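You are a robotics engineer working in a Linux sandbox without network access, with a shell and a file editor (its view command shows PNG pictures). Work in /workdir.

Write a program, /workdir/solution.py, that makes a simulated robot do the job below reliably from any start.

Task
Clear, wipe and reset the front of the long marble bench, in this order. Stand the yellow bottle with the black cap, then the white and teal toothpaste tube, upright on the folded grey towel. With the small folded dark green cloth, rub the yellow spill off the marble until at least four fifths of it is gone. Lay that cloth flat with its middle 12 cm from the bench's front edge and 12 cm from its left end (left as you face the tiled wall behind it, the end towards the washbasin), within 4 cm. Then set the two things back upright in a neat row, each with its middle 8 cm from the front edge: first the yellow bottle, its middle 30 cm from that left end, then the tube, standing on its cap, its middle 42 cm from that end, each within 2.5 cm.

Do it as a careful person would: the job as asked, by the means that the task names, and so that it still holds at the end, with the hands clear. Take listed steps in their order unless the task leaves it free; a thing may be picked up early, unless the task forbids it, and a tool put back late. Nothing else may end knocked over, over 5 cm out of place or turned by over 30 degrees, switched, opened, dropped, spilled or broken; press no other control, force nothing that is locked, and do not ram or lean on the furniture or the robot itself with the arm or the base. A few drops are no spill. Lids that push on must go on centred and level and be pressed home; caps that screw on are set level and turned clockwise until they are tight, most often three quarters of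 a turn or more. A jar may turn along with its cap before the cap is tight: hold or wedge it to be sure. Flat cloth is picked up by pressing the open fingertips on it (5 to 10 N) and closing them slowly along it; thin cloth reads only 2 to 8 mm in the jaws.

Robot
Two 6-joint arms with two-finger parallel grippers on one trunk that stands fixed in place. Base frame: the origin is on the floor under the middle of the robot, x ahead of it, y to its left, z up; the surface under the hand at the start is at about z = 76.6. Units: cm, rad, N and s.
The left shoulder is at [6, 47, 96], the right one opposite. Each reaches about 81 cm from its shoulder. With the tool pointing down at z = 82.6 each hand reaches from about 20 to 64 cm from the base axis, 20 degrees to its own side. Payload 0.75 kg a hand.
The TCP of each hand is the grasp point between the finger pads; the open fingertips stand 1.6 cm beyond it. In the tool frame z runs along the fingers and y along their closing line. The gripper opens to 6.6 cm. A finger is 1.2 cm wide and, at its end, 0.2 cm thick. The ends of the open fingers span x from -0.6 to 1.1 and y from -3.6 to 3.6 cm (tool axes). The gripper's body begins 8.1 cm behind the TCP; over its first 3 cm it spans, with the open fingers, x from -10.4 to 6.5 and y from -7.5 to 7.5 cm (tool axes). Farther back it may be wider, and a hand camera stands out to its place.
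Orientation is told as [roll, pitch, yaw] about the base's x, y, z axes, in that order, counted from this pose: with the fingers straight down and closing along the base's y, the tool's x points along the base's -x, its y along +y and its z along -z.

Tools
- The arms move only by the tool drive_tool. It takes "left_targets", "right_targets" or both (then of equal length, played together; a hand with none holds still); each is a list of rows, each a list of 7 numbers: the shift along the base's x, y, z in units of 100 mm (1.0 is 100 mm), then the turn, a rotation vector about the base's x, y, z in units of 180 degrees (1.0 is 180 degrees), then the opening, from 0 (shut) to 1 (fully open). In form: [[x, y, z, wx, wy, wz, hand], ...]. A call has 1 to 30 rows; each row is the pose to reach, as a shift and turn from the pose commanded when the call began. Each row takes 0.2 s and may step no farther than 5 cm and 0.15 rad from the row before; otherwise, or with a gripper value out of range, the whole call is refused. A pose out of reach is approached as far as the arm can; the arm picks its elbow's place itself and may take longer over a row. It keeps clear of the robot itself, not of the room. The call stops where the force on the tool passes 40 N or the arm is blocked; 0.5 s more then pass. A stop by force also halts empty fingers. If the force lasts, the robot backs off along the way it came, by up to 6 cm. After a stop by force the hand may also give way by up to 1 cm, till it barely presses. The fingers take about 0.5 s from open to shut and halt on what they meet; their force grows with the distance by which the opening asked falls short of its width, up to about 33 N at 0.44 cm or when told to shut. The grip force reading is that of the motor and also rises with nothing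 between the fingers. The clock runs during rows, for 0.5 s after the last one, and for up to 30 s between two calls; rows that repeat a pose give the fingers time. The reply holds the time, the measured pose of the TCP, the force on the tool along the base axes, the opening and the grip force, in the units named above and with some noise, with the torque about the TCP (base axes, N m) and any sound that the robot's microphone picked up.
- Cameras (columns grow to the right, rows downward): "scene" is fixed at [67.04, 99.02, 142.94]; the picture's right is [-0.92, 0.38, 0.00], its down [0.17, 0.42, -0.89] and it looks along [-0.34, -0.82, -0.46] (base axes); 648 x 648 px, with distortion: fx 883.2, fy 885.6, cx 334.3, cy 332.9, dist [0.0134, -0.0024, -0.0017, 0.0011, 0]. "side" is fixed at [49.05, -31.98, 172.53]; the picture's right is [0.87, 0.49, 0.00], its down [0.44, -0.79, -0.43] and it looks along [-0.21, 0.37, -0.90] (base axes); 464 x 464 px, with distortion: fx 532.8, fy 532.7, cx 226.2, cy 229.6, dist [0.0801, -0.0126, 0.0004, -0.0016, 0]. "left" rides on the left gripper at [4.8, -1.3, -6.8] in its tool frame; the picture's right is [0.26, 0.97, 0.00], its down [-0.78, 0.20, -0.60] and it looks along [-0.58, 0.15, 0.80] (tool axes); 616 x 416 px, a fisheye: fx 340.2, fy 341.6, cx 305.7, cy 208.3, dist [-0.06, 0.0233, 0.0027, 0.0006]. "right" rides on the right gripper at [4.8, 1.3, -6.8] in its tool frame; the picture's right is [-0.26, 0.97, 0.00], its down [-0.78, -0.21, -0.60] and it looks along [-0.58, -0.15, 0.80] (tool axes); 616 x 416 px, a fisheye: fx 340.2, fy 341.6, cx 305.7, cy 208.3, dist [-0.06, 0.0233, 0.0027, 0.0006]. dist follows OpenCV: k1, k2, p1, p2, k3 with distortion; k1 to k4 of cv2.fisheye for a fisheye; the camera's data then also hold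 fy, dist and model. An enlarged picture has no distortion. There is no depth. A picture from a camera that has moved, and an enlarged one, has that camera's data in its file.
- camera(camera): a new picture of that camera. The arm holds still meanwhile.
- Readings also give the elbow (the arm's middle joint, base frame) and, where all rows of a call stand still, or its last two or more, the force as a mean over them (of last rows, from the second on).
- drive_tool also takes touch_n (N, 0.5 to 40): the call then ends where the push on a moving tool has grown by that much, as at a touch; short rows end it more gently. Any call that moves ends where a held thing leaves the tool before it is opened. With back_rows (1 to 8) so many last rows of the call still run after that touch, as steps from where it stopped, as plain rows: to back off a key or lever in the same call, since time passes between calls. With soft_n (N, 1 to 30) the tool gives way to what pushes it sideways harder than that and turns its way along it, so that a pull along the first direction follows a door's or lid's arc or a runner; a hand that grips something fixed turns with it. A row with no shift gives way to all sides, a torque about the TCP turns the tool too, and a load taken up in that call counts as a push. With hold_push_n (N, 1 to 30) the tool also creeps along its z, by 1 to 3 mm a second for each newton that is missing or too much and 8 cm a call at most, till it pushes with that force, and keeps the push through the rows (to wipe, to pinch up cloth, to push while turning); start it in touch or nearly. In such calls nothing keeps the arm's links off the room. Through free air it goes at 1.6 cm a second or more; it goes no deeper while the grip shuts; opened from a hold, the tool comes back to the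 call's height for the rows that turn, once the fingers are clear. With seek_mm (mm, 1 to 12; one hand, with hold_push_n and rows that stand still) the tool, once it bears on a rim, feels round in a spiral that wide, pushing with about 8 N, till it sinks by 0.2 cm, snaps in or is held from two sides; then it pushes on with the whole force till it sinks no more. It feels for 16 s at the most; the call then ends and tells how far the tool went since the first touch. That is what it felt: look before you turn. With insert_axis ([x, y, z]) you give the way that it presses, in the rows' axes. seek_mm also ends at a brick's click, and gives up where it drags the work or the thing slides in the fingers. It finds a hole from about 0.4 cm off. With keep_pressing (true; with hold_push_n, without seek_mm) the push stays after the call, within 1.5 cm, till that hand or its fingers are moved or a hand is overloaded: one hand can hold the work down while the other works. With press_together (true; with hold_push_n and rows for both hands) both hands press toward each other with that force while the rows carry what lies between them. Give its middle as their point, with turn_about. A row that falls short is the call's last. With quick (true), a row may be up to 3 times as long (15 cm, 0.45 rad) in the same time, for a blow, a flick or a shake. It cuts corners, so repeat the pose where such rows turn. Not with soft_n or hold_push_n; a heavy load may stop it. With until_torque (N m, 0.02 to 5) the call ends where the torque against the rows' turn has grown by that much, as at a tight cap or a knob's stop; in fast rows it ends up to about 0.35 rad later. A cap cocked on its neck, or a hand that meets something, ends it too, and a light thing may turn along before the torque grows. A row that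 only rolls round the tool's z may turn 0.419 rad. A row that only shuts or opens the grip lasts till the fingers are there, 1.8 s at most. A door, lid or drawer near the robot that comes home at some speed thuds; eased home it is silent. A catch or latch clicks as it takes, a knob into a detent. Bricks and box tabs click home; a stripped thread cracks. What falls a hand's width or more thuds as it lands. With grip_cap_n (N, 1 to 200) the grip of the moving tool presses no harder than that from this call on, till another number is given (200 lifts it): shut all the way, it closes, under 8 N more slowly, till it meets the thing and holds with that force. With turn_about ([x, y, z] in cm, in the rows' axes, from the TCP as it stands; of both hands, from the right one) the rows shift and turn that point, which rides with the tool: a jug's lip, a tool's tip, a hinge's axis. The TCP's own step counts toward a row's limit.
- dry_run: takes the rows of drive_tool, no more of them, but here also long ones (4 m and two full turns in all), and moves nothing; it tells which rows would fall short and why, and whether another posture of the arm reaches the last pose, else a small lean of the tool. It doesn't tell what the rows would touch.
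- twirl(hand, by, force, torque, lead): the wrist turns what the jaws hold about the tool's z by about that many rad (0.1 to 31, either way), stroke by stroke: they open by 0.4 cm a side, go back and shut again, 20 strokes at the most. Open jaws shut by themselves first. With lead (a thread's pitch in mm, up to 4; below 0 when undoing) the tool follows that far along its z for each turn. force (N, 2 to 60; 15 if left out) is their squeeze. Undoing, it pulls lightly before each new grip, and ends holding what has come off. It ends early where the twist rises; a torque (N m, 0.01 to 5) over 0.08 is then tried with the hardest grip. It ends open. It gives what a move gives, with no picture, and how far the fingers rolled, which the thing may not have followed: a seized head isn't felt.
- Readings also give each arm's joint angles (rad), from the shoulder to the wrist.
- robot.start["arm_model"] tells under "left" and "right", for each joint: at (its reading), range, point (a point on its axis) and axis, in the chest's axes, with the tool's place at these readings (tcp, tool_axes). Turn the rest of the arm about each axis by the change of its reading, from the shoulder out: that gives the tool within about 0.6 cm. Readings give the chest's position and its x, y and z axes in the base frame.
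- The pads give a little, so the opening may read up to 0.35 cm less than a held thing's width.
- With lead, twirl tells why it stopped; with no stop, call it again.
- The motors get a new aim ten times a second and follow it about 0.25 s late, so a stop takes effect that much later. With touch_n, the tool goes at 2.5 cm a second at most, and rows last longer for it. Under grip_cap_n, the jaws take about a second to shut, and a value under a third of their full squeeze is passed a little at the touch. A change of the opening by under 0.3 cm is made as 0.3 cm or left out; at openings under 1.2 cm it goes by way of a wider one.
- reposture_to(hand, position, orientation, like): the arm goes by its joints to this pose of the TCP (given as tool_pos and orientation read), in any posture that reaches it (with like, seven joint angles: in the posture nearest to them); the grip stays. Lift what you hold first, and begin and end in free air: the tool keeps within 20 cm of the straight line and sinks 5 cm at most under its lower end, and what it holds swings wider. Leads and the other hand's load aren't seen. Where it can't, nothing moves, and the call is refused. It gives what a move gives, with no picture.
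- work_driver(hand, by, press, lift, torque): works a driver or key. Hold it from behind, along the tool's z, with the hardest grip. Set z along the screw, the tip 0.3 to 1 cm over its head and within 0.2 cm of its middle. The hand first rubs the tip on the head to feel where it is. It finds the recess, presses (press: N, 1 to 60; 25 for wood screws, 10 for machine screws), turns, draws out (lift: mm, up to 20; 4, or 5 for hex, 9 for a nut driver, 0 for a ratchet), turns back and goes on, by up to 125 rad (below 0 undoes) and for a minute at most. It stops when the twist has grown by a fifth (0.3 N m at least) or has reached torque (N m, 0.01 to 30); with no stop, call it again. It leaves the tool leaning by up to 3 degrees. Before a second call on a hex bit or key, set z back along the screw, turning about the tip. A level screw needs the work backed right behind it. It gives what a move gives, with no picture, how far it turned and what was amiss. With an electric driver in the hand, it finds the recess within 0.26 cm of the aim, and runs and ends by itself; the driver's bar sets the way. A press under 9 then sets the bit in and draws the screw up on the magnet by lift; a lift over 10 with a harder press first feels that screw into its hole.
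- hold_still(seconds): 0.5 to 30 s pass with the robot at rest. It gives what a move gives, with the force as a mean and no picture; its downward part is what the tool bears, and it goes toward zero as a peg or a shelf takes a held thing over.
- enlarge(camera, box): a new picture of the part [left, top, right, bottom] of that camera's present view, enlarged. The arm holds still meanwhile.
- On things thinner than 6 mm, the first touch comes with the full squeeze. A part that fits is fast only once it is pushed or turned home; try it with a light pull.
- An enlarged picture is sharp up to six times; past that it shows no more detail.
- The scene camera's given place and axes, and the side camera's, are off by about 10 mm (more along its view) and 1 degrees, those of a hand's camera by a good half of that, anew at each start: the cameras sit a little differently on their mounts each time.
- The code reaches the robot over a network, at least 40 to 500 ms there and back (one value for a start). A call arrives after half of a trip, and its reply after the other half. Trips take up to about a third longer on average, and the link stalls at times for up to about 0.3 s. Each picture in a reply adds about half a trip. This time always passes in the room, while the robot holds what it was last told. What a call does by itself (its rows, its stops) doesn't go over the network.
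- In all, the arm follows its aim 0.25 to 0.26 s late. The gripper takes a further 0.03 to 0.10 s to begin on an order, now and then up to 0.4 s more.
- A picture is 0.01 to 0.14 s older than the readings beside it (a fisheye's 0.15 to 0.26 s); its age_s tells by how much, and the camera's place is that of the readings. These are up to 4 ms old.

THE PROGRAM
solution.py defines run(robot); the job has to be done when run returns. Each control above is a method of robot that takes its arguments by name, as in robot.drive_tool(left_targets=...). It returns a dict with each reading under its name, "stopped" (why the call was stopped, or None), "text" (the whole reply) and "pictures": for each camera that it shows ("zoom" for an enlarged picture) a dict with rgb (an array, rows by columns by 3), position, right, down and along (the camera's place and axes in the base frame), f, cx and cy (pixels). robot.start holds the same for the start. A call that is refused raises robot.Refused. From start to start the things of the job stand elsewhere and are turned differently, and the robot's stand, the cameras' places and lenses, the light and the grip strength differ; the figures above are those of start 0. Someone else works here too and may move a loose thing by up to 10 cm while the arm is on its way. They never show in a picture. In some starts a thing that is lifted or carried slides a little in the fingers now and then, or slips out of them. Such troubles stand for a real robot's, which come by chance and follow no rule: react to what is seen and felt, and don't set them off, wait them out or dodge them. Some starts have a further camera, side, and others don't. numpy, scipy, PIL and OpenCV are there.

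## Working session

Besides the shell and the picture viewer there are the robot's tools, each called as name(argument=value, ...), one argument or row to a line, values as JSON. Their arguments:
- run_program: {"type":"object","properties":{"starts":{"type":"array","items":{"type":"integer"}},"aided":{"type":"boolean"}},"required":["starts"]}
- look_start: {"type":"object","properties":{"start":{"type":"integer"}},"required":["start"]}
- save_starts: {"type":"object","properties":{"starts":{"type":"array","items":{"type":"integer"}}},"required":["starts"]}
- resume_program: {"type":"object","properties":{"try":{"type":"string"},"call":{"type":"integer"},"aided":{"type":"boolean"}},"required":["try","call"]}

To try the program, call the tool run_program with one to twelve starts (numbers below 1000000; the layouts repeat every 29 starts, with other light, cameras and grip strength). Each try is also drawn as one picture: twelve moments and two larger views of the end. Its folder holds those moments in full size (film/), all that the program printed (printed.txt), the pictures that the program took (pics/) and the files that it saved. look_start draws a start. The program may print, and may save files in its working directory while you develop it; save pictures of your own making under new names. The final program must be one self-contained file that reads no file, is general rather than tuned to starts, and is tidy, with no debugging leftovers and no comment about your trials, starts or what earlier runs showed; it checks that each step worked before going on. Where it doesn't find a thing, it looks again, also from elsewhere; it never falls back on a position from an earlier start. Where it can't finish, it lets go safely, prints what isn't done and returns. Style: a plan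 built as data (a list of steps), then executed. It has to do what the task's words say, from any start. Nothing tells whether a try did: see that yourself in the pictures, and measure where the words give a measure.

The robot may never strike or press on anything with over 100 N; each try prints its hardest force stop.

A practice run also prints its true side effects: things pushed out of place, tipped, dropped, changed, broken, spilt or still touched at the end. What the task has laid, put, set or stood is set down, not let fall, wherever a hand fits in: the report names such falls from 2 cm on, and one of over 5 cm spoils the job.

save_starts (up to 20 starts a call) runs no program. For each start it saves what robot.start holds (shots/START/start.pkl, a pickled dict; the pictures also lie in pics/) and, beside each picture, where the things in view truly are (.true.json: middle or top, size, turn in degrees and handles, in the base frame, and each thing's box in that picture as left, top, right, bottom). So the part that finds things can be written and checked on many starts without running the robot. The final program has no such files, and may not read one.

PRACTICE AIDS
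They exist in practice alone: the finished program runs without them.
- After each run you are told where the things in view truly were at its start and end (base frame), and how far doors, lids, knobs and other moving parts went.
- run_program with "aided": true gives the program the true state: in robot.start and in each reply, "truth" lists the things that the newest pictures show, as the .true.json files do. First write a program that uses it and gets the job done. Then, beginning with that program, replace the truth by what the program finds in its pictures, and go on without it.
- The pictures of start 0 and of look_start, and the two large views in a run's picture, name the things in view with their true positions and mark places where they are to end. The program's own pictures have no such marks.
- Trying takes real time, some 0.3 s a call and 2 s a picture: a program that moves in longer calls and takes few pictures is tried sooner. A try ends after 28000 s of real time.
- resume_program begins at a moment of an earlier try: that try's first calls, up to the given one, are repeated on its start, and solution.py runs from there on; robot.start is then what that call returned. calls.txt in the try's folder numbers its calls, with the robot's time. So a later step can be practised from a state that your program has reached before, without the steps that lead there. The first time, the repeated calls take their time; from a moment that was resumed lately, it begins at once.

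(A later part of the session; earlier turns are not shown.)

```bash
cd /workdir && ls && ls runs && wc -l src/*.py && cat src/a_head.py
```

```text
__pycache__
build.sh
dev
old
pics
runs
shots
solution.py
src
start0
003_start0
004_start1
004_start2
004_start3
004_start4
004_start5
004_start7
005_start1
006_start1
007_start1
008_start1
009_start1
010_start1
010_start2
  345 src/a_head.py
  210 src/b_see.py
  148 src/c_plan.py
  109 src/d_rig.py
  357 src/e_job.py
   46 src/z_dbg.py
 1215 total
"""Clear, wipe and reset the front of the marble bench.

Units are cm, rad and N, in the robot's base frame. The arms' readings are off by
several degrees, so both hand cameras first survey the bench, and the veins of the
marble give each arm's joint offsets. All poses below are true poses.
"""
from dataclasses import dataclass

import cv2
import numpy as np
from scipy.optimize import least_squares
from scipy.spatial.transform import Rotation

TOP = 76.6                      # height of the marble
UP = np.array([0.0, 0.0, 1.0])
FINGERS_DOWN = np.diag([-1.0, 1.0, -1.0])
FINGERTIPS = np.array([1.0, 0.0, 1.6])      # in the tool frame
HANDS = ("left", "right")
OTHER = {"left": "right", "right": "left"}


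class Trouble(Exception):
    """Something did not go as planned."""


# ---------------------------------------------------------------- geometry

def turn(vector):
    """Rotation matrix of a rotation vector."""
    return cv2.Rodrigues(np.asarray(vector, float))[0]


def turn_between(start, end):
    """Rotation vector, in base axes, that takes one orientation to another."""
    return Rotation.from_matrix(end @ start.T).as_rotvec()


def squared_up(axes):
    u, _, vt = np.linalg.svd(np.array(axes, float).T)
    return u @ vt


def stacked(*columns):
    return np.stack(np.broadcast_arrays(*columns), -1).astype(float)


def at_height(places, z):
    places = np.asarray(places, float)
    return stacked(places[..., 0], places[..., 1], z)


def along(heading):
    return stacked(np.cos(heading), np.sin(heading), 0.0)


def apart(first, second):
    """Distance as seen from above."""
    return np.linalg.norm(np.asarray(first)[..., :2] - np.asarray(second)[..., :2], axis=-1)


def hand_pose(places, heading, lean):
    """A hand's pose: the fingers point down, lean towards the heading and close level."""
    return stacked(*np.moveaxis(np.asarray(places, float), -1, 0), heading, lean)


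def tool_axes(poses):
    forward, lean = along(poses[..., 3]), poses[..., 4:]
    x, z = -np.cos(lean) * forward - np.sin(lean) * UP, np.sin(lean) * forward - np.cos(lean) * UP
    return np.stack([x, np.cross(z, x), z], -1)


def shifted(poses, shift):
    return hand_pose(poses[..., :3] + shift, poses[..., 3], poses[..., 4])


def drawn_back(poses, distance):
    return shifted(poses, -np.asarray(distance)[..., None] * tool_axes(poses)[..., 2])


def filled_in(poses, step=2.0):
    """A path through these places or hand poses, in short steps."""
    path = [np.asarray(poses[0], float)]
    for pose in poses[1:]:
        change = pose - path[-1]
        length = max(np.linalg.norm(change[:3]), 25 * np.linalg.norm(change[3:]))
        path.extend(np.linspace(path[-1], pose, int(length / step) + 2)[1:])


def wrap(angle, period=2 * np.pi):
    return (angle + period / 2) % period - period / 2


def blur(image, sigma):
    return cv2.GaussianBlur(image, (0, 0), sigma)


class Lens:
    """The fisheye of a hand's camera. Points and rays are in the camera's axes."""

    def __init__(self, picture):
        self.focal = np.array([picture["f"], picture.get("fy", picture["f"])])
        self.centre = np.array([picture["cx"], picture["cy"]])
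        self.dist = np.asarray(picture.get("dist", np.zeros(4)), float)
        self.unhidden = np.ones(picture["rgb"].shape[:2], np.float32)       # by the open fingers

    def _bend(self, angle):
        k, square = self.dist, angle * angle
        return 1 + square * (k[0] + square * (k[1] + square * (k[2] + square * k[3])))

    def pixels(self, points):
        radius = np.hypot(points[..., 0], points[..., 1]) + 1e-9
        angle = np.arctan2(radius, points[..., 2])
        return points[..., :2] * (angle * self._bend(angle) / radius)[..., None] * self.focal + self.centre

    def rays(self, pixels):
        flat = (pixels - self.centre) / self.focal
        bent = np.linalg.norm(flat, axis=-1) + 1e-9
        angle = bent
        for _ in range(5):
            angle = bent / self._bend(angle)
        return np.concatenate([flat * (np.sin(angle) / bent)[..., None], np.cos(angle)[..., None]], -1)

    def sample(self, image, points):
        """Values of an image where a table of points is seen, 0 outside it."""
        return cv2.remap(image, self.pixels(points).astype(np.float32), None, cv2.INTER_LINEAR)


class Arm:
    """Kinematics of one arm, with the offsets of its joints and of its camera."""

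    JOINTS = [0, 1, 3, 4, 5, 6]

    def __init__(self, start, hand):
        model, chest = start["arm_model"][hand], np.array(start["chest position"])
        self.hand = hand
        self.home = np.array(model["at"])[self.JOINTS]
        self.limits = np.array(model["range"])[self.JOINTS]
        self.points = np.array(model["point"])[self.JOINTS] + chest
        self.axes = np.array(model["axis"])[self.JOINTS]
        self.axes /= np.linalg.norm(self.axes, axis=1, keepdims=True)
        self.tcp, self.tool = np.array(model["tcp"]) + chest, squared_up(model["tool_axes"])
        self.shoulder = self.points[1]
        picture = start["pictures"][hand]
        place, axes = self.read_pose(start)
        self.mount = ((picture["position"] - place) @ axes,
                      axes.T @ squared_up([picture[k] for k in ("right", "down", "along")]))
        self.errors = np.zeros(12)      # six joints, the camera's shift, the camera's turn
        self.lens = Lens(picture)

    def read_pose(self, reading):
        turned = Rotation.from_euler("xyz", reading[self.hand + "_orientation"]).as_matrix()
        return np.array(reading[self.hand + "_tool_pos"]), turned @ FINGERS_DOWN

    def read_joints(self, reading):
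        return np.array(reading[self.hand + "_joint angles"])[self.JOINTS]

    def chain(self, joints):
        """TCP, tool axes, and a point and the axis of each joint."""
        rotation, shift, points, axes = np.eye(3), np.zeros(3), [], []
        for point, axis, angle in zip(self.points, self.axes, joints - self.home):
            points.append(rotation @ point + shift)
            axes.append(rotation @ axis)
            rotation = rotation @ turn(axis * angle)
            shift = points[-1] - rotation @ point
        return rotation @ self.tcp + shift, rotation @ self.tool, np.array(points), np.array(axes)

    def true_pose(self, joints):
        return self.chain(joints + self.errors[:6])[:2]

    def camera_pose(self, joints, errors=None):
        errors = self.errors if errors is None else errors
        place, axes = self.chain(joints + errors[:6])[:2]
        return place + axes @ (self.mount[0] + errors[6:9]), axes @ turn(errors[9:]) @ self.mount[1]

    def solve(self, place, axes, seed):
        """Joint readings at which the tool truly has this pose; None if out of reach."""
        joints = np.array(seed, float)
        for _ in range(50):
            now, now_axes, points, joint_axes = self.chain(joints + self.errors[:6])
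            miss = np.r_[place - now, 20 * cv2.Rodrigues(axes @ now_axes.T)[0].ravel()]
            if np.linalg.norm(miss) < 0.02:
                return joints
            jacobian = np.vstack([np.cross(joint_axes, now - points).T, 20 * joint_axes.T])
            step = jacobian.T @ np.linalg.solve(jacobian @ jacobian.T + 0.5 * np.eye(6), miss)
            joints = np.clip(joints + step * min(1.0, 0.4 / np.abs(step).max()), *self.limits.T)
        return None

    def heading_to(self, place):
        return np.arctan2(place[..., 1] - self.shoulder[1], place[..., 0] - self.shoulder[0])

    def slack(self, poses):
        """How far, roughly in cm, hand poses keep from a straight wrist and from a stretched arm.

        Near full stretch the joints' friction reads as a force that would stop the arm.
        """
        upper, fore, hand = np.linalg.norm(np.diff([*self.points[[1, 2, 4]], self.tcp], axis=0), axis=1)
        fingers = tool_axes(poses)[..., 2]
        wrist = poses[..., :3] - hand * fingers
        span, out = np.linalg.norm(wrist - self.shoulder, axis=-1), apart(wrist, self.shoulder)
        pitch = (np.arctan2(wrist[..., 2] - self.shoulder[2], out)
                 - np.arccos(np.clip((span ** 2 + fore ** 2 - upper ** 2) / (2 * span * fore), -1, 1)))
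        heading = self.heading_to(wrist)
        outward = (fingers * along(heading)).sum(-1)
        bend = np.arccos(np.clip(np.cos(pitch) * outward + np.sin(pitch) * fingers[..., 2], -1, 1))
        downward = np.sin(pitch) * outward - np.cos(pitch) * fingers[..., 2]
        return np.min([0.95 * (upper + fore) - span, 15 * (bend - 0.25), 15 * (downward - 0.1), out - 14,
                       10 * (2.5 - np.abs(poses[..., 3] - heading))], 0)


class View:
    """A picture and the camera that took it."""

    def __init__(self, picture, arm, joints):
        self.rgb, self.arm, self.joints, self.shades = picture["rgb"], arm, joints, {}
        self.update_pose()
        self._measure_colours()

    def update_pose(self):
        self.place, self.axes = self.arm.camera_pose(self.joints)

    def rays_to(self, points):
        local = (points - self.place) @ self.axes
        return local / np.linalg.norm(local, axis=-1, keepdims=True)

    def sample(self, image, points):
        return self.arm.lens.sample(image, (points - self.place) @ self.axes)

    def shade_at(self, shade, points):
        """How much of a shade is seen at a table of points, and which of them are in sight."""
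        if shade not in self.shades:
            unhidden = self.arm.lens.unhidden
            self.shades[shade] = np.dstack([SHADES[shade](self) * unhidden, unhidden])
        return np.moveaxis(self.sample(self.shades[shade], points), -1, 0)

    def _measure_colours(self):
        """Logarithmic brightness, redness and yellowness, all counted from the marble's."""
        height, width = self.rgb.shape[:2]
        rays = self.arm.lens.rays(stacked(*np.meshgrid(np.arange(width), np.arange(height)))) @ self.axes.T
        ground = self.place + rays * (TOP - self.place[2]) / np.minimum(rays[..., 2:], -1e-3)
        logs = np.log(blur(self.rgb.astype(np.float32), 0.7) + 4)
        light = logs.mean(2)
        red, yellow = logs[..., 0] - logs[..., 1], logs[..., :2].mean(2) - logs[..., 2]
        bench = (np.abs(ground[..., 0] - 46) < 17) & (np.abs(ground[..., 1] + 20) < 50)
        if bench.sum() < 2000:
            bench = np.ones_like(bench)
        level = np.percentile(light[bench], 80)
        bright = bench & (light > level - 0.2)
        self.light = light - level
        self.red, self.yellow = red - np.median(red[bright]), yellow - np.median(yellow[bright])
        self.steep = np.linalg.norm(ground - self.place, axis=-1) < 3.3 * (self.place[2] - TOP)


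# ------------------------------------------------------------- calibration

CELL = 0.2
CORNER = np.array([14.0, -70.0])
GRID = at_height(CORNER + CELL * np.stack(np.mgrid[:320, :610], -1), TOP)
ERROR_SPREAD = np.array([0.02, 0.012, 0.012, 0.06, 0.04, 0.06] + [0.6] * 3 + [0.008] * 3)


def veins(view):
    """The bare marble's pattern as seen from straight above, and where it is seen."""
    slope = np.hypot(cv2.Sobel(view.light, cv2.CV_32F, 1, 0), cv2.Sobel(view.light, cv2.CV_32F, 0, 1)) / 8
    other = ((np.hypot(blur(view.red, 1.2), blur(view.yellow, 1.2)) > 0.05) | (view.light < -0.45)
             | (slope > 0.045) | ~view.steep | (view.rgb.min(2) > 252))
    bare = 1 - cv2.dilate(other.astype(np.float32), np.ones((5, 5), np.uint8))
    seen = (view.sample(bare, GRID) > 0.99).astype(np.float32)
    light = view.sample(view.light, GRID) * seen

    def mean(image, sigma):
        return blur(image, sigma) / (blur(seen, sigma) + 1e-6)

    pattern = (mean(light, 1) - mean(light, 4)) * seen
    return np.clip(pattern / np.sqrt(mean(pattern ** 2, 10) + 1e-5), -2.5, 2.5), seen


def match_veins(first, second, half, search):
    """Places on the marble where patches of one pattern lie, and where the other has them."""
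    size, reach = 2 * half + 1, half + search
    shared = (cv2.blur(first[1], (size, size)) > 0.6) & (cv2.blur(second[1], (size, size)) > 0.4)
    padded, found = np.pad(second[0], reach), []
    for i, j in half + 12 * np.argwhere(shared[half:-half:12, half:-half:12]):
        patch, mask = (image[i - half:i + half + 1, j - half:j + half + 1] for image in first)
        window = padded[i:i + 2 * reach + 1, j:j + 2 * reach + 1]
        energy = cv2.matchTemplate(window ** 2, mask, cv2.TM_CCORR).clip(0) + 40
        score = cv2.matchTemplate(window, patch, cv2.TM_CCORR) / np.sqrt(energy * (patch ** 2).sum() + 1e-6)
        u, v = np.unravel_index(score.argmax(), score.shape)
        if score[u, v] > 0.4 and min(u, v) > 0 and max(u, v) < 2 * search:
            du, dv = ((a - c) / (2 * (a - 2 * b + c) - 1e-9)
                      for a, b, c in (score[u - 1:u + 2, v], score[u, v - 1:v + 2]))
            found.append((i, j, i + u + du - search, j + v + dv - search))
    found = np.reshape(found, (-1, 2, 2)) * CELL + CORNER
    if len(found) < 10:
        return found[:0]
    fit, agree = cv2.estimateAffine2D(found[:, 0].copy(), found[:, 1].copy(), ransacReprojThreshold=0.5)
    if fit is None or agree.sum() < max(10, 0.55 * len(found)):
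        return found[:0]
    return found[agree.ravel() > 0]


def mask_fingers(arm, views):
    """The open fingers are what stays dark in nearly all of a hand's views."""
    dark = np.percentile([view.light for view in views if view.arm is arm], 75, axis=0) < -0.9
    arm.lens.unhidden = 1 - cv2.dilate(dark.astype(np.float32), np.ones((7, 7), np.uint8))


def calibrate(arms, views):
    """Fit the arms' errors so that all views agree on the marble.

    Returns the remaining disagreement in rad and the count of matches across the two hands.
    """
    def misses(errors):
        errors = dict(zip(HANDS, errors.reshape(2, -1) * ERROR_SPREAD))
        places, axes = map(np.array, zip(*(v.arm.camera_pose(v.joints, errors[v.arm.hand]) for v in views)))
        directions = np.einsum("npij,npj->npi", axes[owners], rays)
        origins = places[owners]
        ranges = (TOP - origins[..., 2]) / directions[..., 2]
        hits = origins[..., :2] + directions[..., :2] * ranges[..., None]
        return (hits[:, 0] - hits[:, 1]) / ranges.mean(1, keepdims=True)

    def residuals(errors):
        scaled = misses(errors) / 0.003
        return np.r_[0.4 * (scaled / (1 + (scaled ** 2).sum(1, keepdims=True)) ** 0.3).ravel(), errors]

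    errors = np.concatenate([arms[hand].errors / ERROR_SPREAD for hand in HANDS])
    for half, search in ((16, 45), (16, 30), (12, 6)):
        patterns = [veins(view) for view in views]
        owners, rays = [], []
        for a, b in zip(*np.triu_indices(len(views), 1)):
            found = at_height(match_veins(patterns[a], patterns[b], half, search), TOP)
            found = found[::1 + len(found) // 40]
            owners += [(a, b)] * len(found)
            rays.append(np.stack([views[a].rays_to(found[:, 0]), views[b].rays_to(found[:, 1])], 1))
        if len(owners) < 50:
            return np.inf, 0
        owners, rays = np.array(owners), np.concatenate(rays)
        errors = least_squares(residuals, errors, max_nfev=25).x
        for hand, fitted in zip(HANDS, errors.reshape(2, -1)):
            arms[hand].errors = fitted * ERROR_SPREAD
        for view in views:
            view.update_pose()
    across = sum(views[a].arm is not views[b].arm for a, b in owners)
    return np.median(np.linalg.norm(misses(errors), axis=1)), across
```

```bash
cd /workdir && cat src/b_see.py
```

```text
# -------------------------------------------------------------- perception

def ramp(values, low, high):
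    return np.clip((values - low) / (high - low), 0, 1).astype(np.float32)


SHADES = {
    "yellow": lambda v: (ramp(v.yellow - 1.5 * v.red - 0.3 * np.maximum(v.light + 0.2, 0), 0.04, 0.14)
                         * ramp(v.red, -0.15, -0.05)),
    "black": lambda v: ramp(v.light, -0.6, -1.1),
    "teal": lambda v: (ramp(np.minimum(-v.red, -2 * v.yellow), 0.03, 0.35)
                       * ramp(v.yellow - v.red, -0.1, 0.0) * ramp(v.light, -1.7, -1.3)),
    "green": lambda v: ramp(-v.red, 0.15, 0.3) * ramp(v.yellow, 0.02, 0.12),
    "grey": lambda v: (ramp(v.light, -0.08, -0.3) * ramp(v.light, -1.3, -1.0)
                       * ramp(np.hypot(v.red, v.yellow), 0.12, 0.07)),
    "marble": lambda v: ramp(v.light, -0.6, -0.35) * ramp(np.hypot(v.red, v.yellow), 0.11, 0.05),
    "spill": lambda v: np.clip(v.yellow, -0.1, 0.2) * ramp(v.red, -0.1, -0.05) * ramp(v.light, -0.7, -0.5),
}


def marks(weight, heights, towards=(0,), sides=(0,), across=(0,)):
    """Points of a thing: up its axis, towards the camera, to either side, along its own x."""
    points = [(h, t, s * sign, a) for h in heights for t in towards for s in sides for a in across
              for sign in (1, -1)]
    return np.c_[points, np.full(len(points), weight / len(points))]


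def ring(weight, height, radius):
    return np.vstack([marks(weight / 4, [height], [radius * np.cos(a)], [radius * np.sin(a)])
                      for a in (0.2, 0.6, 1.0, 1.3)])


@dataclass(frozen=True, eq=False)
class Thing:
    """Seen from above, a thing is a rectangle (core, in half sizes) grown by a radius."""
    name: str
    height: float
    core: tuple
    radius: float


@dataclass(frozen=True, eq=False)
class Flat(Thing):
    """A folded piece of cloth."""
    shade: str


@dataclass(frozen=True, eq=False)
class Tall(Thing):
    """A thing that is to stand upright. Its looks are marks where a shade is (+) or is not (-)."""
    anchor: float           # height of its most telling shade, which is listed first
    looks: dict
    grip_force: float
    grip_widths: tuple

    @property
    def is_round(self):
        return self.core[0] == self.core[1]


BODY, CRIMP = (2, 4, 6, 8, 10, 12), np.linspace(-2.4, 2.4, 7)
BOTTLE = Tall("bottle", 17.1, (0.0, 0.0), 2.4, anchor=7.0, grip_force=15, grip_widths=(4.0, 5.2), looks={
    "yellow": np.vstack([marks(0.6, BODY, sides=(1.0, 2.0, 2.25)), marks(-0.4, BODY, sides=(2.55, 2.85))]),
    "black": np.vstack([marks(0.2, [16.4], sides=(0.6, 1.05)), marks(-0.15, [16.4], sides=(1.5, 1.9)),
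                        marks(0.1, [17.1], (-0.6, -1.05)), marks(-0.08, [17.2], (-1.5, -2.0)),
                        marks(0.1, (15.9, 16.2), [1.2]), marks(-0.08, (14.9, 15.3), [1.3])])})
TUBE = Tall("tube", 16.5, (1.0, 0.0), 1.8, anchor=3.0, grip_force=12, grip_widths=(0.8, 5.4), looks={
    "teal": np.vstack([ring(0.6, 3.0, 1.7), ring(-0.35, 2.0, 1.7), marks(-0.25, [3.0], sides=(2.1, 2.5)),
                       marks(0.4, [16.3], across=CRIMP), marks(-0.2, (15.6, 17.0), across=CRIMP),
                       marks(-0.1, [16.3], across=(-3.2, 3.2))])})
TOWEL = Flat("towel", 5.5, (11.9, 8.8), 0.0, shade="grey")
CLOTH = Flat("cloth", 2.0, (7.3, 6.3), 0.0, shade="green")
THINGS = (BOTTLE, TUBE, TOWEL, CLOTH)


@dataclass
class Sighting:
    """Where a thing is: the middle of its foot, and its own axes with z along its height."""
    foot: np.ndarray
    axes: np.ndarray
    score: float = 1.0

    @property
    def yaw(self):
        return np.arctan2(self.axes[1, 0], self.axes[0, 0])

    @property
    def tilt(self):
        return np.arccos(np.clip(self.axes[2, 2], -1, 1))

    def local(self, points):
        return (points - self.foot) @ self.axes

    def point(self, *local):
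        return self.foot + self.axes @ local

    def pose(self, thing):
        return np.r_[self.point(0, 0, thing.anchor), Rotation.from_matrix(self.axes).as_euler("yxz")]


def pose_axes(poses):
    """Axes of poses that are given as the anchor's x, y, z, two tilts and a yaw."""
    return Rotation.from_euler("yxz", poses[..., 3:]).as_matrix()


def likeness(thing, poses, views):
    """How well the views show the thing at each pose, from 0 to 1."""
    axes = pose_axes(poses)
    upward = axes[:, :, 2]
    total, seen = np.zeros(len(poses)), np.full(len(poses), 0.3)
    for view in views:
        side = np.cross(upward, view.place - poses[:, :3])
        side /= np.linalg.norm(side, axis=1, keepdims=True)
        frame = np.stack([upward, np.cross(side, upward), side, axes[:, :, 0]], 1)
        for shade, table in thing.looks.items():
            points = poses[:, None, :3] + (table[:, :4] - [thing.anchor, 0, 0, 0]) @ frame
            values, visible = view.shade_at(shade, points)
            total += values @ table[:, 4]
            seen += visible @ table[:, 4].clip(0)
    return total / seen


def refine(thing, pose, spread, views):
    """The best pose nearby, by ever narrower random draws. What the views leave open stays as it is."""
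    random = np.random.default_rng(0)
    pose, spread = np.array(pose, float), np.array(spread, float)
    first, doubt = pose, spread + 1e-6
    for _ in range(9):
        poses = pose + spread * random.standard_normal((160, 6))
        cost = 0.01 * (((poses - first) / doubt) ** 2).sum(1) - likeness(thing, poses, views)
        best = poses[np.argsort(cost)[:16]]
        pose, spread = best.mean(0), 0.35 * spread + 0.65 * best.std(0)
    axes = pose_axes(pose)
    return Sighting(pose[:3] - thing.anchor * axes[:, 2], axes, likeness(thing, pose[None], views)[0])


def find_tall(thing, views):
    """The thing's best pose, standing or lying, on the marble or at the towel's height."""
    cells = GRID[::3, ::3].reshape(-1, 3)
    found = []
    for level in (TOP, TOP + TOWEL.height):
        for tilt, lift in ((0.0, thing.anchor), (np.pi / 2, thing.radius)):
            anchors = at_height(cells, level + lift)
            samples = [view.shade_at(next(iter(thing.looks)), anchors[:, None]) for view in views]
            values, visible = np.sum(samples, 0)[..., 0]
            anchors = anchors[np.argsort(-values / (visible + 0.5))[:250]]
            yaws = np.arange(24) * np.pi / 12 if tilt else np.arange(1 if thing.is_round else 6) * np.pi / 6
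            poses = np.array([(*anchor, 0, tilt, yaw) for anchor in anchors for yaw in yaws])
            best = poses[likeness(thing, poses, views).argmax()]
            spread = [0.8, 0.8, 0.2, 0, 0.05, 0.15] if tilt else [0.5, 0.5, 0, 0, 0, 0 if thing.is_round else 0.6]
            found.append(refine(thing, best, spread, views))
    return max(found, key=lambda sighting: sighting.score)


def mosaic(views, shade, z):
    """A shade as seen from straight above, as the mean over the views, and where it is seen."""
    points = at_height(GRID, z)
    weights = [1 / (1 + (np.linalg.norm(points - view.place, axis=-1) / (view.place[2] - z) / 2) ** 6)
               for view in views]
    values, visible = sum(w * np.array(view.shade_at(shade, points)) for w, view in zip(weights, views))
    return (values / (visible + 1e-3)).astype(np.float32), ramp(visible, 0.0, 0.2)


def match_outline(image, seen, inside, reach, yaws, rim=2.5):
    """The place and yaw at which an outline best parts the shade from the rest.

    inside gives the depth of points within the outline, below 0 for those outside.
    """
    offsets = CELL * np.stack(np.mgrid[-reach:reach + 1, -reach:reach + 1], -1)
    best = Sighting(np.zeros(3), np.eye(3), -np.inf)
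    for yaw in yaws:
        depth = inside(offsets @ turn(yaw * UP)[:2, :2])
        means = []
        for part in (depth > 0, (depth < 0) & (depth > -rim)):
            kernel = (part / part.sum()).astype(np.float32)
            total, share = (cv2.filter2D(layer, -1, kernel, borderType=cv2.BORDER_CONSTANT)
                            for layer in (image * seen, seen))
            means.append((total / (share + 0.02), share))
        score = (means[0][0] - means[1][0]) * ramp(np.minimum(means[0][1], means[1][1]), 0.2, 0.5)
        index = np.unravel_index(score.argmax(), score.shape)
        if score[index] > best.score:
            best = Sighting(GRID[index].copy(), turn(yaw * UP), score[index])
    return best


def find_flat(thing, views):
    image, seen = mosaic(views, thing.shade, TOP + 0.6 * thing.height)
    half = np.array(thing.core)
    return match_outline(image, seen, lambda points: (half - np.abs(points)).min(-1),
                         int((np.hypot(*half) + 3) / CELL), np.arange(36) * np.pi / 36)


def find_corner(views):
    """The bench's front left corner; its x runs to the wall, its y out over the left end."""
    def inside(points):
        depth = np.minimum(points[..., 0], -points[..., 1])
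        return np.where(depth < 1.5, depth, np.nan)

    image, seen = mosaic(views, "marble", TOP)
    return match_outline(image, seen, inside, int(30 / CELL), np.radians(np.arange(-8, 9)), rim=1.5)


def find_yellow(views, free):
    """The cells of the grid, among the free ones, that are stained yellow, and how many are unseen."""
    image, seen = mosaic(views, "spill", TOP)
    known = free & (seen > 0.5)
    stained = known & (blur(image, 1.0) > np.median(image[known]) + 0.045)
    return cv2.morphologyEx(stained.astype(np.uint8), cv2.MORPH_OPEN, np.ones((3, 3), np.uint8)) > 0, free & ~known
```

```bash
cd /workdir && cat src/c_plan.py src/d_rig.py
```

```text
# ---------------------------------------------------------------- planning

SAFE = 103.5        # an empty hand at this height passes over everything
GRIP = 10.9         # height of the grip above a tall thing's foot
LIFT = 3.0          # carried things stay this little above what lies below
PARK = {"left": np.array([26, 38, 110, -0.4, 0.0]), "right": np.array([26, -38, 110, 0.4, 0.0])}
LEANS = np.radians([15, 20, 25, 30, 35, 40])
SWINGS = np.radians(np.arange(-90, 91, 7.5))        # headings, from straight out of the shoulder
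HAND_SHAPE = np.array(
    [(x * (1 + 1.5 * s), y * (3.6 + 3.9 * s), 1.6 - 9.7 * s)
     for s in np.linspace(0, 1, 5) for x in (-0.6, 1.1) for y in (-1, 1)]
    + [(x, y, -8.1) for x in np.linspace(-10.4, 6.5, 6) for y in np.linspace(-7.5, 7.5, 5)]
    + [(7.0, y, -6.0) for y in (-2.5, 2.5)]
    + [(5 * np.cos(a), 5 * np.sin(a), z) for a in np.arange(6) * np.pi / 3 for z in (-13, -18)])


def outline(thing, where):
    """Points along a tall thing, or round a flat one."""
    if isinstance(thing, Tall):
        return filled_in([where.foot, where.point(0, 0, thing.height)], 5.0)
    return filled_in([where.point(x * thing.core[0], y * thing.core[1], thing.height / 2)
                      for x, y in ((1, 1), (1, -1), (-1, -1), (-1, 1), (1, 1))], 2.5)


def side_gap(thing, where, points):
    """Distance of points from a thing's outline, below 0 within it."""
    out = np.abs(where.local(points)[..., :2]) - thing.core
    return np.linalg.norm(out.clip(0), axis=-1) + out.max(-1).clip(max=0) - thing.radius


def gap(scene, points):
    """Distance of points from the nearest thing of a scene."""
    nearest = np.full(points.shape[:-1], np.inf)
    for thing, where in scene.items():
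        side = side_gap(thing, where, points)
        end = np.abs(where.local(points)[..., 2] - thing.height / 2) - thing.height / 2
        nearest = np.minimum(nearest, np.hypot(side.clip(0), end.clip(0)) + np.maximum(side, end).clip(max=0))
    return nearest


def hand_gap(scene, poses):
    points = poses[..., None, :3] + HAND_SHAPE @ np.swapaxes(tool_axes(poses), -1, -2)
    return gap(scene, points).min(-1)


def inset(corner, points):
    """How far points lie within the bench's front edge and left end."""
    local = corner.local(points)
    return np.minimum(local[..., 0], -local[..., 1])


def stand_off(grips):
    """Where a hand waits, above everything, before it goes to a grip along its fingers."""
    return drawn_back(grips, np.maximum(15.0, (SAFE - grips[..., 2]) / np.cos(grips[..., 4])))


def rate_grips(arm, feet, scene, yaw=None):
    """Grips on things that stand at these places, by place, lean and heading, and their merits.

    A grip is usable if its merit is above 0. With a yaw, the jaws should meet the thing's flat sides.
    """
    feet = np.asarray(feet)[..., None, None, :]
    grips = hand_pose(feet + GRIP * UP, arm.heading_to(feet) + SWINGS, LEANS[:, None])
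    reach = np.min([arm.slack(poses) for poses in (grips, shifted(grips, LIFT * UP), stand_off(grips))], 0)
    room = np.min([hand_gap(scene, drawn_back(grips, back)) for back in (0, 4, 8)], 0)
    merit = np.minimum(reach.clip(max=2.5) + 0.5, room.clip(max=3.5) - 0.5) * (reach > 0)
    ease = np.exp(-0.15 * SWINGS ** 2 - 2 * (LEANS[:, None] - 0.42) ** 2)
    if yaw is not None:
        askew = np.abs(wrap(grips[..., 3] - yaw, np.pi))
        ease = ease * np.maximum(np.exp(-(askew / 0.85) ** 4 - 0.3 * askew), 0.4 * (askew > 1.45))
    return grips, merit * ease


def pair_grips(picks, puts):
    """The best pick and put with the same lean, which keeps the thing upright, and their merit."""
    merits = np.minimum(picks[1].max(-1), puts[1].max(-1)) + 0.05 * (picks[1].max(-1) + puts[1].max(-1))
    lean = merits.argmax()
    merit = min(picks[1][lean].max(), puts[1][lean].max())
    return (*(grips[lean, rates[lean].argmax()] for grips, rates in (picks, puts)), merit)


def detours(start, end):
    """The straight way between two places, and ways by one point beside it."""
    side = along(np.arctan2(end[1] - start[1], end[0] - start[0]) + np.pi / 2)
    yield filled_in([start, end], 1.5)
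    for share in (0.0, 0.15, 0.3, 0.5, 0.7, 0.85, 1.0):
        for aside in (-16, -12, -9, -6, -3, 3, 6, 9, 12, 16):
            yield filled_in([start, start + share * (end - start) + aside * side, end], 1.5)


def floor_below(scene, places, margin):
    """Height of the highest thing within a margin of each place."""
    floor = np.full(len(places), TOP)
    for thing, where in scene.items():
        top = max(where.foot[2], where.point(0, 0, thing.height)[2]) + thing.radius * np.sin(where.tilt)
        near = gap({thing: where}, at_height(places, where.point(0, 0, thing.height / 2)[2])) < margin
        floor[near] = np.maximum(floor[near], top)
    return floor


def plan_carry(arm, thing, pick, put, scene, corner):
    """A low way for a held thing, round what is tall if possible, and its merit."""
    best, best_merit = None, -np.inf
    tall = {other: where for other, where in scene.items() if isinstance(other, Tall) and where.tilt < 0.5}
    low = {other: where for other, where in scene.items() if other not in tall}
    for places in detours(pick[:3], put[:3]):
        travelled = np.r_[0, np.cumsum(apart(places[1:], places[:-1]))] + 1e-3
        for below, cost in ((low, 0.0), (scene, 2.5)):
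            floor = floor_below(below, places, thing.radius + 3.0)
            floor[[0, -1]] = np.maximum(floor[[0, -1]], np.array([pick[2], put[2]]) - GRIP)
            feet = at_height(places, (floor - 1.5 * np.abs(travelled - travelled[:, None])).max(1) + LIFT)
            load = feet[:, None] + np.outer(np.linspace(0, thing.height, 5), UP)
            room = min(gap(tall, load).min() - thing.radius - thing.core[0], 3.5)
            edge = inset(corner, feet).min() - 1.0
            cost += 0.04 * travelled[-1]
            if room < 0.5 or min(room, edge) - cost <= best_merit:
                continue
            for early, late in ((0.0, 1.0), (0.5, 1.0), (0.0, 0.5)):
                heading = np.interp(travelled / travelled[-1], (early, late), (pick[3], put[3]))
                path = hand_pose(feet + GRIP * UP, heading, put[4])
                least = min(room, hand_gap(scene, path).min())
                if arm.slack(path).min() > -0.5 and least > 0.5 and min(least, edge) - cost > best_merit:
                    best, best_merit = path, min(least, edge) - cost
    return best, best_merit


def pressing_poses(arm, tips, heading):
    """Hand poses that put the fingertips at these places, leaning as the reach needs it."""
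    lean = np.radians(np.clip(2.6 * (apart(tips, arm.shoulder) - 50), 0, 42))
    poses = hand_pose(tips, heading, lean)
    return shifted(poses, -tool_axes(poses) @ FINGERTIPS)


def plan_look(arm, points, keep_off, swing=0.0):
    """A pose above everything, away from some places, that brings these points well into view."""
    middle = points.mean(0)
    distances, swings, leans = (grid.ravel() for grid in np.meshgrid(
        np.arange(4, 64, 4), np.arange(-1.2, 1.3, 0.15), np.arange(-0.1, 0.7, 0.1)))
    heading = arm.heading_to(middle) + swings
    poses = hand_pose(at_height(middle - distances[:, None] * along(heading), SAFE + 2), heading, leans)
    local = ((points - poses[:, None, :3]) @ tool_axes(poses) - arm.mount[0]) @ arm.mount[1]
    margin = cv2.distanceTransform(np.pad(arm.lens.unhidden[1:-1, 1:-1], 1).astype(np.uint8), cv2.DIST_L2, 3)
    in_view = ramp(arm.lens.sample(margin, local), 0, 40).mean(1)
    usable = (arm.slack(poses) > 0) & (poses[:, 0] > 18) & (apart(poses[:, None], keep_off).min(1) > 26)
    merit = 100 * in_view - np.abs(distances - 16) - 25 * np.abs(swings - swing)
    return poses[usable][merit[usable].argmax()] if usable.any() else PARK[arm.hand]


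# ------------------------------------------------------------------ motion

class Rig:
    """The robot, moved in true poses."""

    def __init__(self, robot):
        self.robot, self.reading = robot, robot.start
        self.arms = {hand: Arm(robot.start, hand) for hand in HANDS}
        self.opening = dict.fromkeys(HANDS, 1.0)

    def joints(self, hand):
        return self.arms[hand].read_joints(self.reading)

    def width(self, hand):
        return self.reading[hand + "_width"]

    def pose(self, hand):
        arm = self.arms[hand]
        place, axes = arm.true_pose(self.joints(hand))
        heading = arm.heading_to(place) + wrap(np.arctan2(-axes[0, 1], axes[1, 1]) - arm.heading_to(place))
        return hand_pose(place, heading, np.arctan2(-axes[2, 0], -axes[2, 2]))

    def look(self, hand):
        picture = self.robot.camera(camera=hand)["pictures"][hand]
        return View(picture, self.arms[hand], self.joints(hand))

    def drive(self, hand, rows, **options):
        """Returns whether the rows ran to their end; a stop by force does not count as trouble yet."""
        try:
            self.reading = self.robot.drive_tool(**{hand + "_targets": np.array(rows).tolist()}, **options)
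        except self.robot.Refused as refusal:
            raise Trouble(f"a move was refused: {refusal}") from None
        stopped = self.reading["stopped"]
        if stopped and "force" not in stopped:
            raise Trouble(f"the {hand} hand was stopped: {stopped}")
        return not stopped

    def follow(self, hand, poses, speed, stretch=29, blind=False):
        """Go through these poses at so many cm a row, taking up the lag after each stretch of rows.

        A blind move makes only the steps between the poses, so a push of the soft arm stays as it is.
        """
        arm, joints, stops = self.arms[hand], self.joints(hand), []
        for pose in filled_in(poses if blind else [self.pose(hand), *poses], speed):
            joints = arm.solve(pose[:3], tool_axes(pose), joints)
            if joints is None:
                raise Trouble(f"the {hand} hand cannot reach {pose[:3].round(1)}")
            stops.append(arm.chain(joints)[:2])
        done, halts = 0, 0
        while done < len(stops) - 1:
            ahead = stops[done:done + stretch + 1]
            place, axes = ahead[0] if blind else arm.chain(self.joints(hand))[:2]
            steps = np.array([[*(goal - place) / 10, *turn_between(axes, goal_axes) / np.pi]
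                              for goal, goal_axes in ahead + ahead[-1:]])
            steps -= np.outer(1 - ramp(np.arange(len(steps)), 0, min(3, len(steps) - 1)), steps[0])
            if self.drive(hand, np.c_[steps[1:], np.full(len(steps) - 1, self.opening[hand])]):
                done += stretch
                continue
            halts += 1
            if blind or halts > 2:
                raise Trouble(f"the {hand} hand meets too much force")
            place = arm.chain(self.joints(hand))[0]
            done += np.argmin([np.linalg.norm(goal - place) for goal, _ in ahead[:-1]])

    def settle(self, hand, pose, within=0.25):
        """Take up what the soft joints have left of a move."""
        for _ in range(4):
            miss = self.pose(hand) - pose
            if np.linalg.norm(miss[:3]) < within and np.abs(miss[3:]).max() < 0.02 + within / 50:
                return
            self.follow(hand, [pose], 1.5)

    def travel(self, hand, pose):
        """Take an empty hand to a pose, by way of the safe height."""
        now = self.pose(hand)
        if np.abs(now - pose)[:3].max() < 2.0 and np.abs(now - pose)[3:].max() < 0.1:
            return
        above = [shifted(end, max(SAFE - end[2], 0) * UP) for end in (now, pose)]
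        self.follow(hand, [*above, pose], 2.6)

    def make_way_for(self, hand):
        self.travel(OTHER[hand], PARK[OTHER[hand]])

    def grip(self, hand, force):
        self.opening[hand] = 0.0
        any(self.drive(hand, [[0.0] * 7] * 3, grip_cap_n=force) for _ in range(3))

    def release(self, hand):
        self.opening[hand] = 1.0
        any(self.drive(hand, [[0.0] * 6 + [1.0]]) for _ in range(3))

    def lower_to_touch(self, hand, height):
        """Step down until the hand, expected to touch at this height, sinks no further."""
        for _ in range(8):
            before = self.pose(hand)[2]
            ran = self.drive(hand, [[0, 0, -0.025 * step, 0, 0, 0, self.opening[hand]] for step in (1, 2, 2)])
            after = self.pose(hand)[2]
            note("   down", round(after - height, 2), round(after - before, 2), self.reading[hand + "_wrist_force"])  #DBG
            if after < height + 0.3 and (before - after < 0.12 or not ran):
                return

    def withdraw(self, hand):
        """Draw the open hand back along its fingers until it is above everything."""
        now = self.pose(hand)
        if now[2] < SAFE - 1.5:
            self.follow(hand, [drawn_back(now, 7.0)], 1.2)
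            self.follow(hand, [stand_off(now)], 2.0)
```

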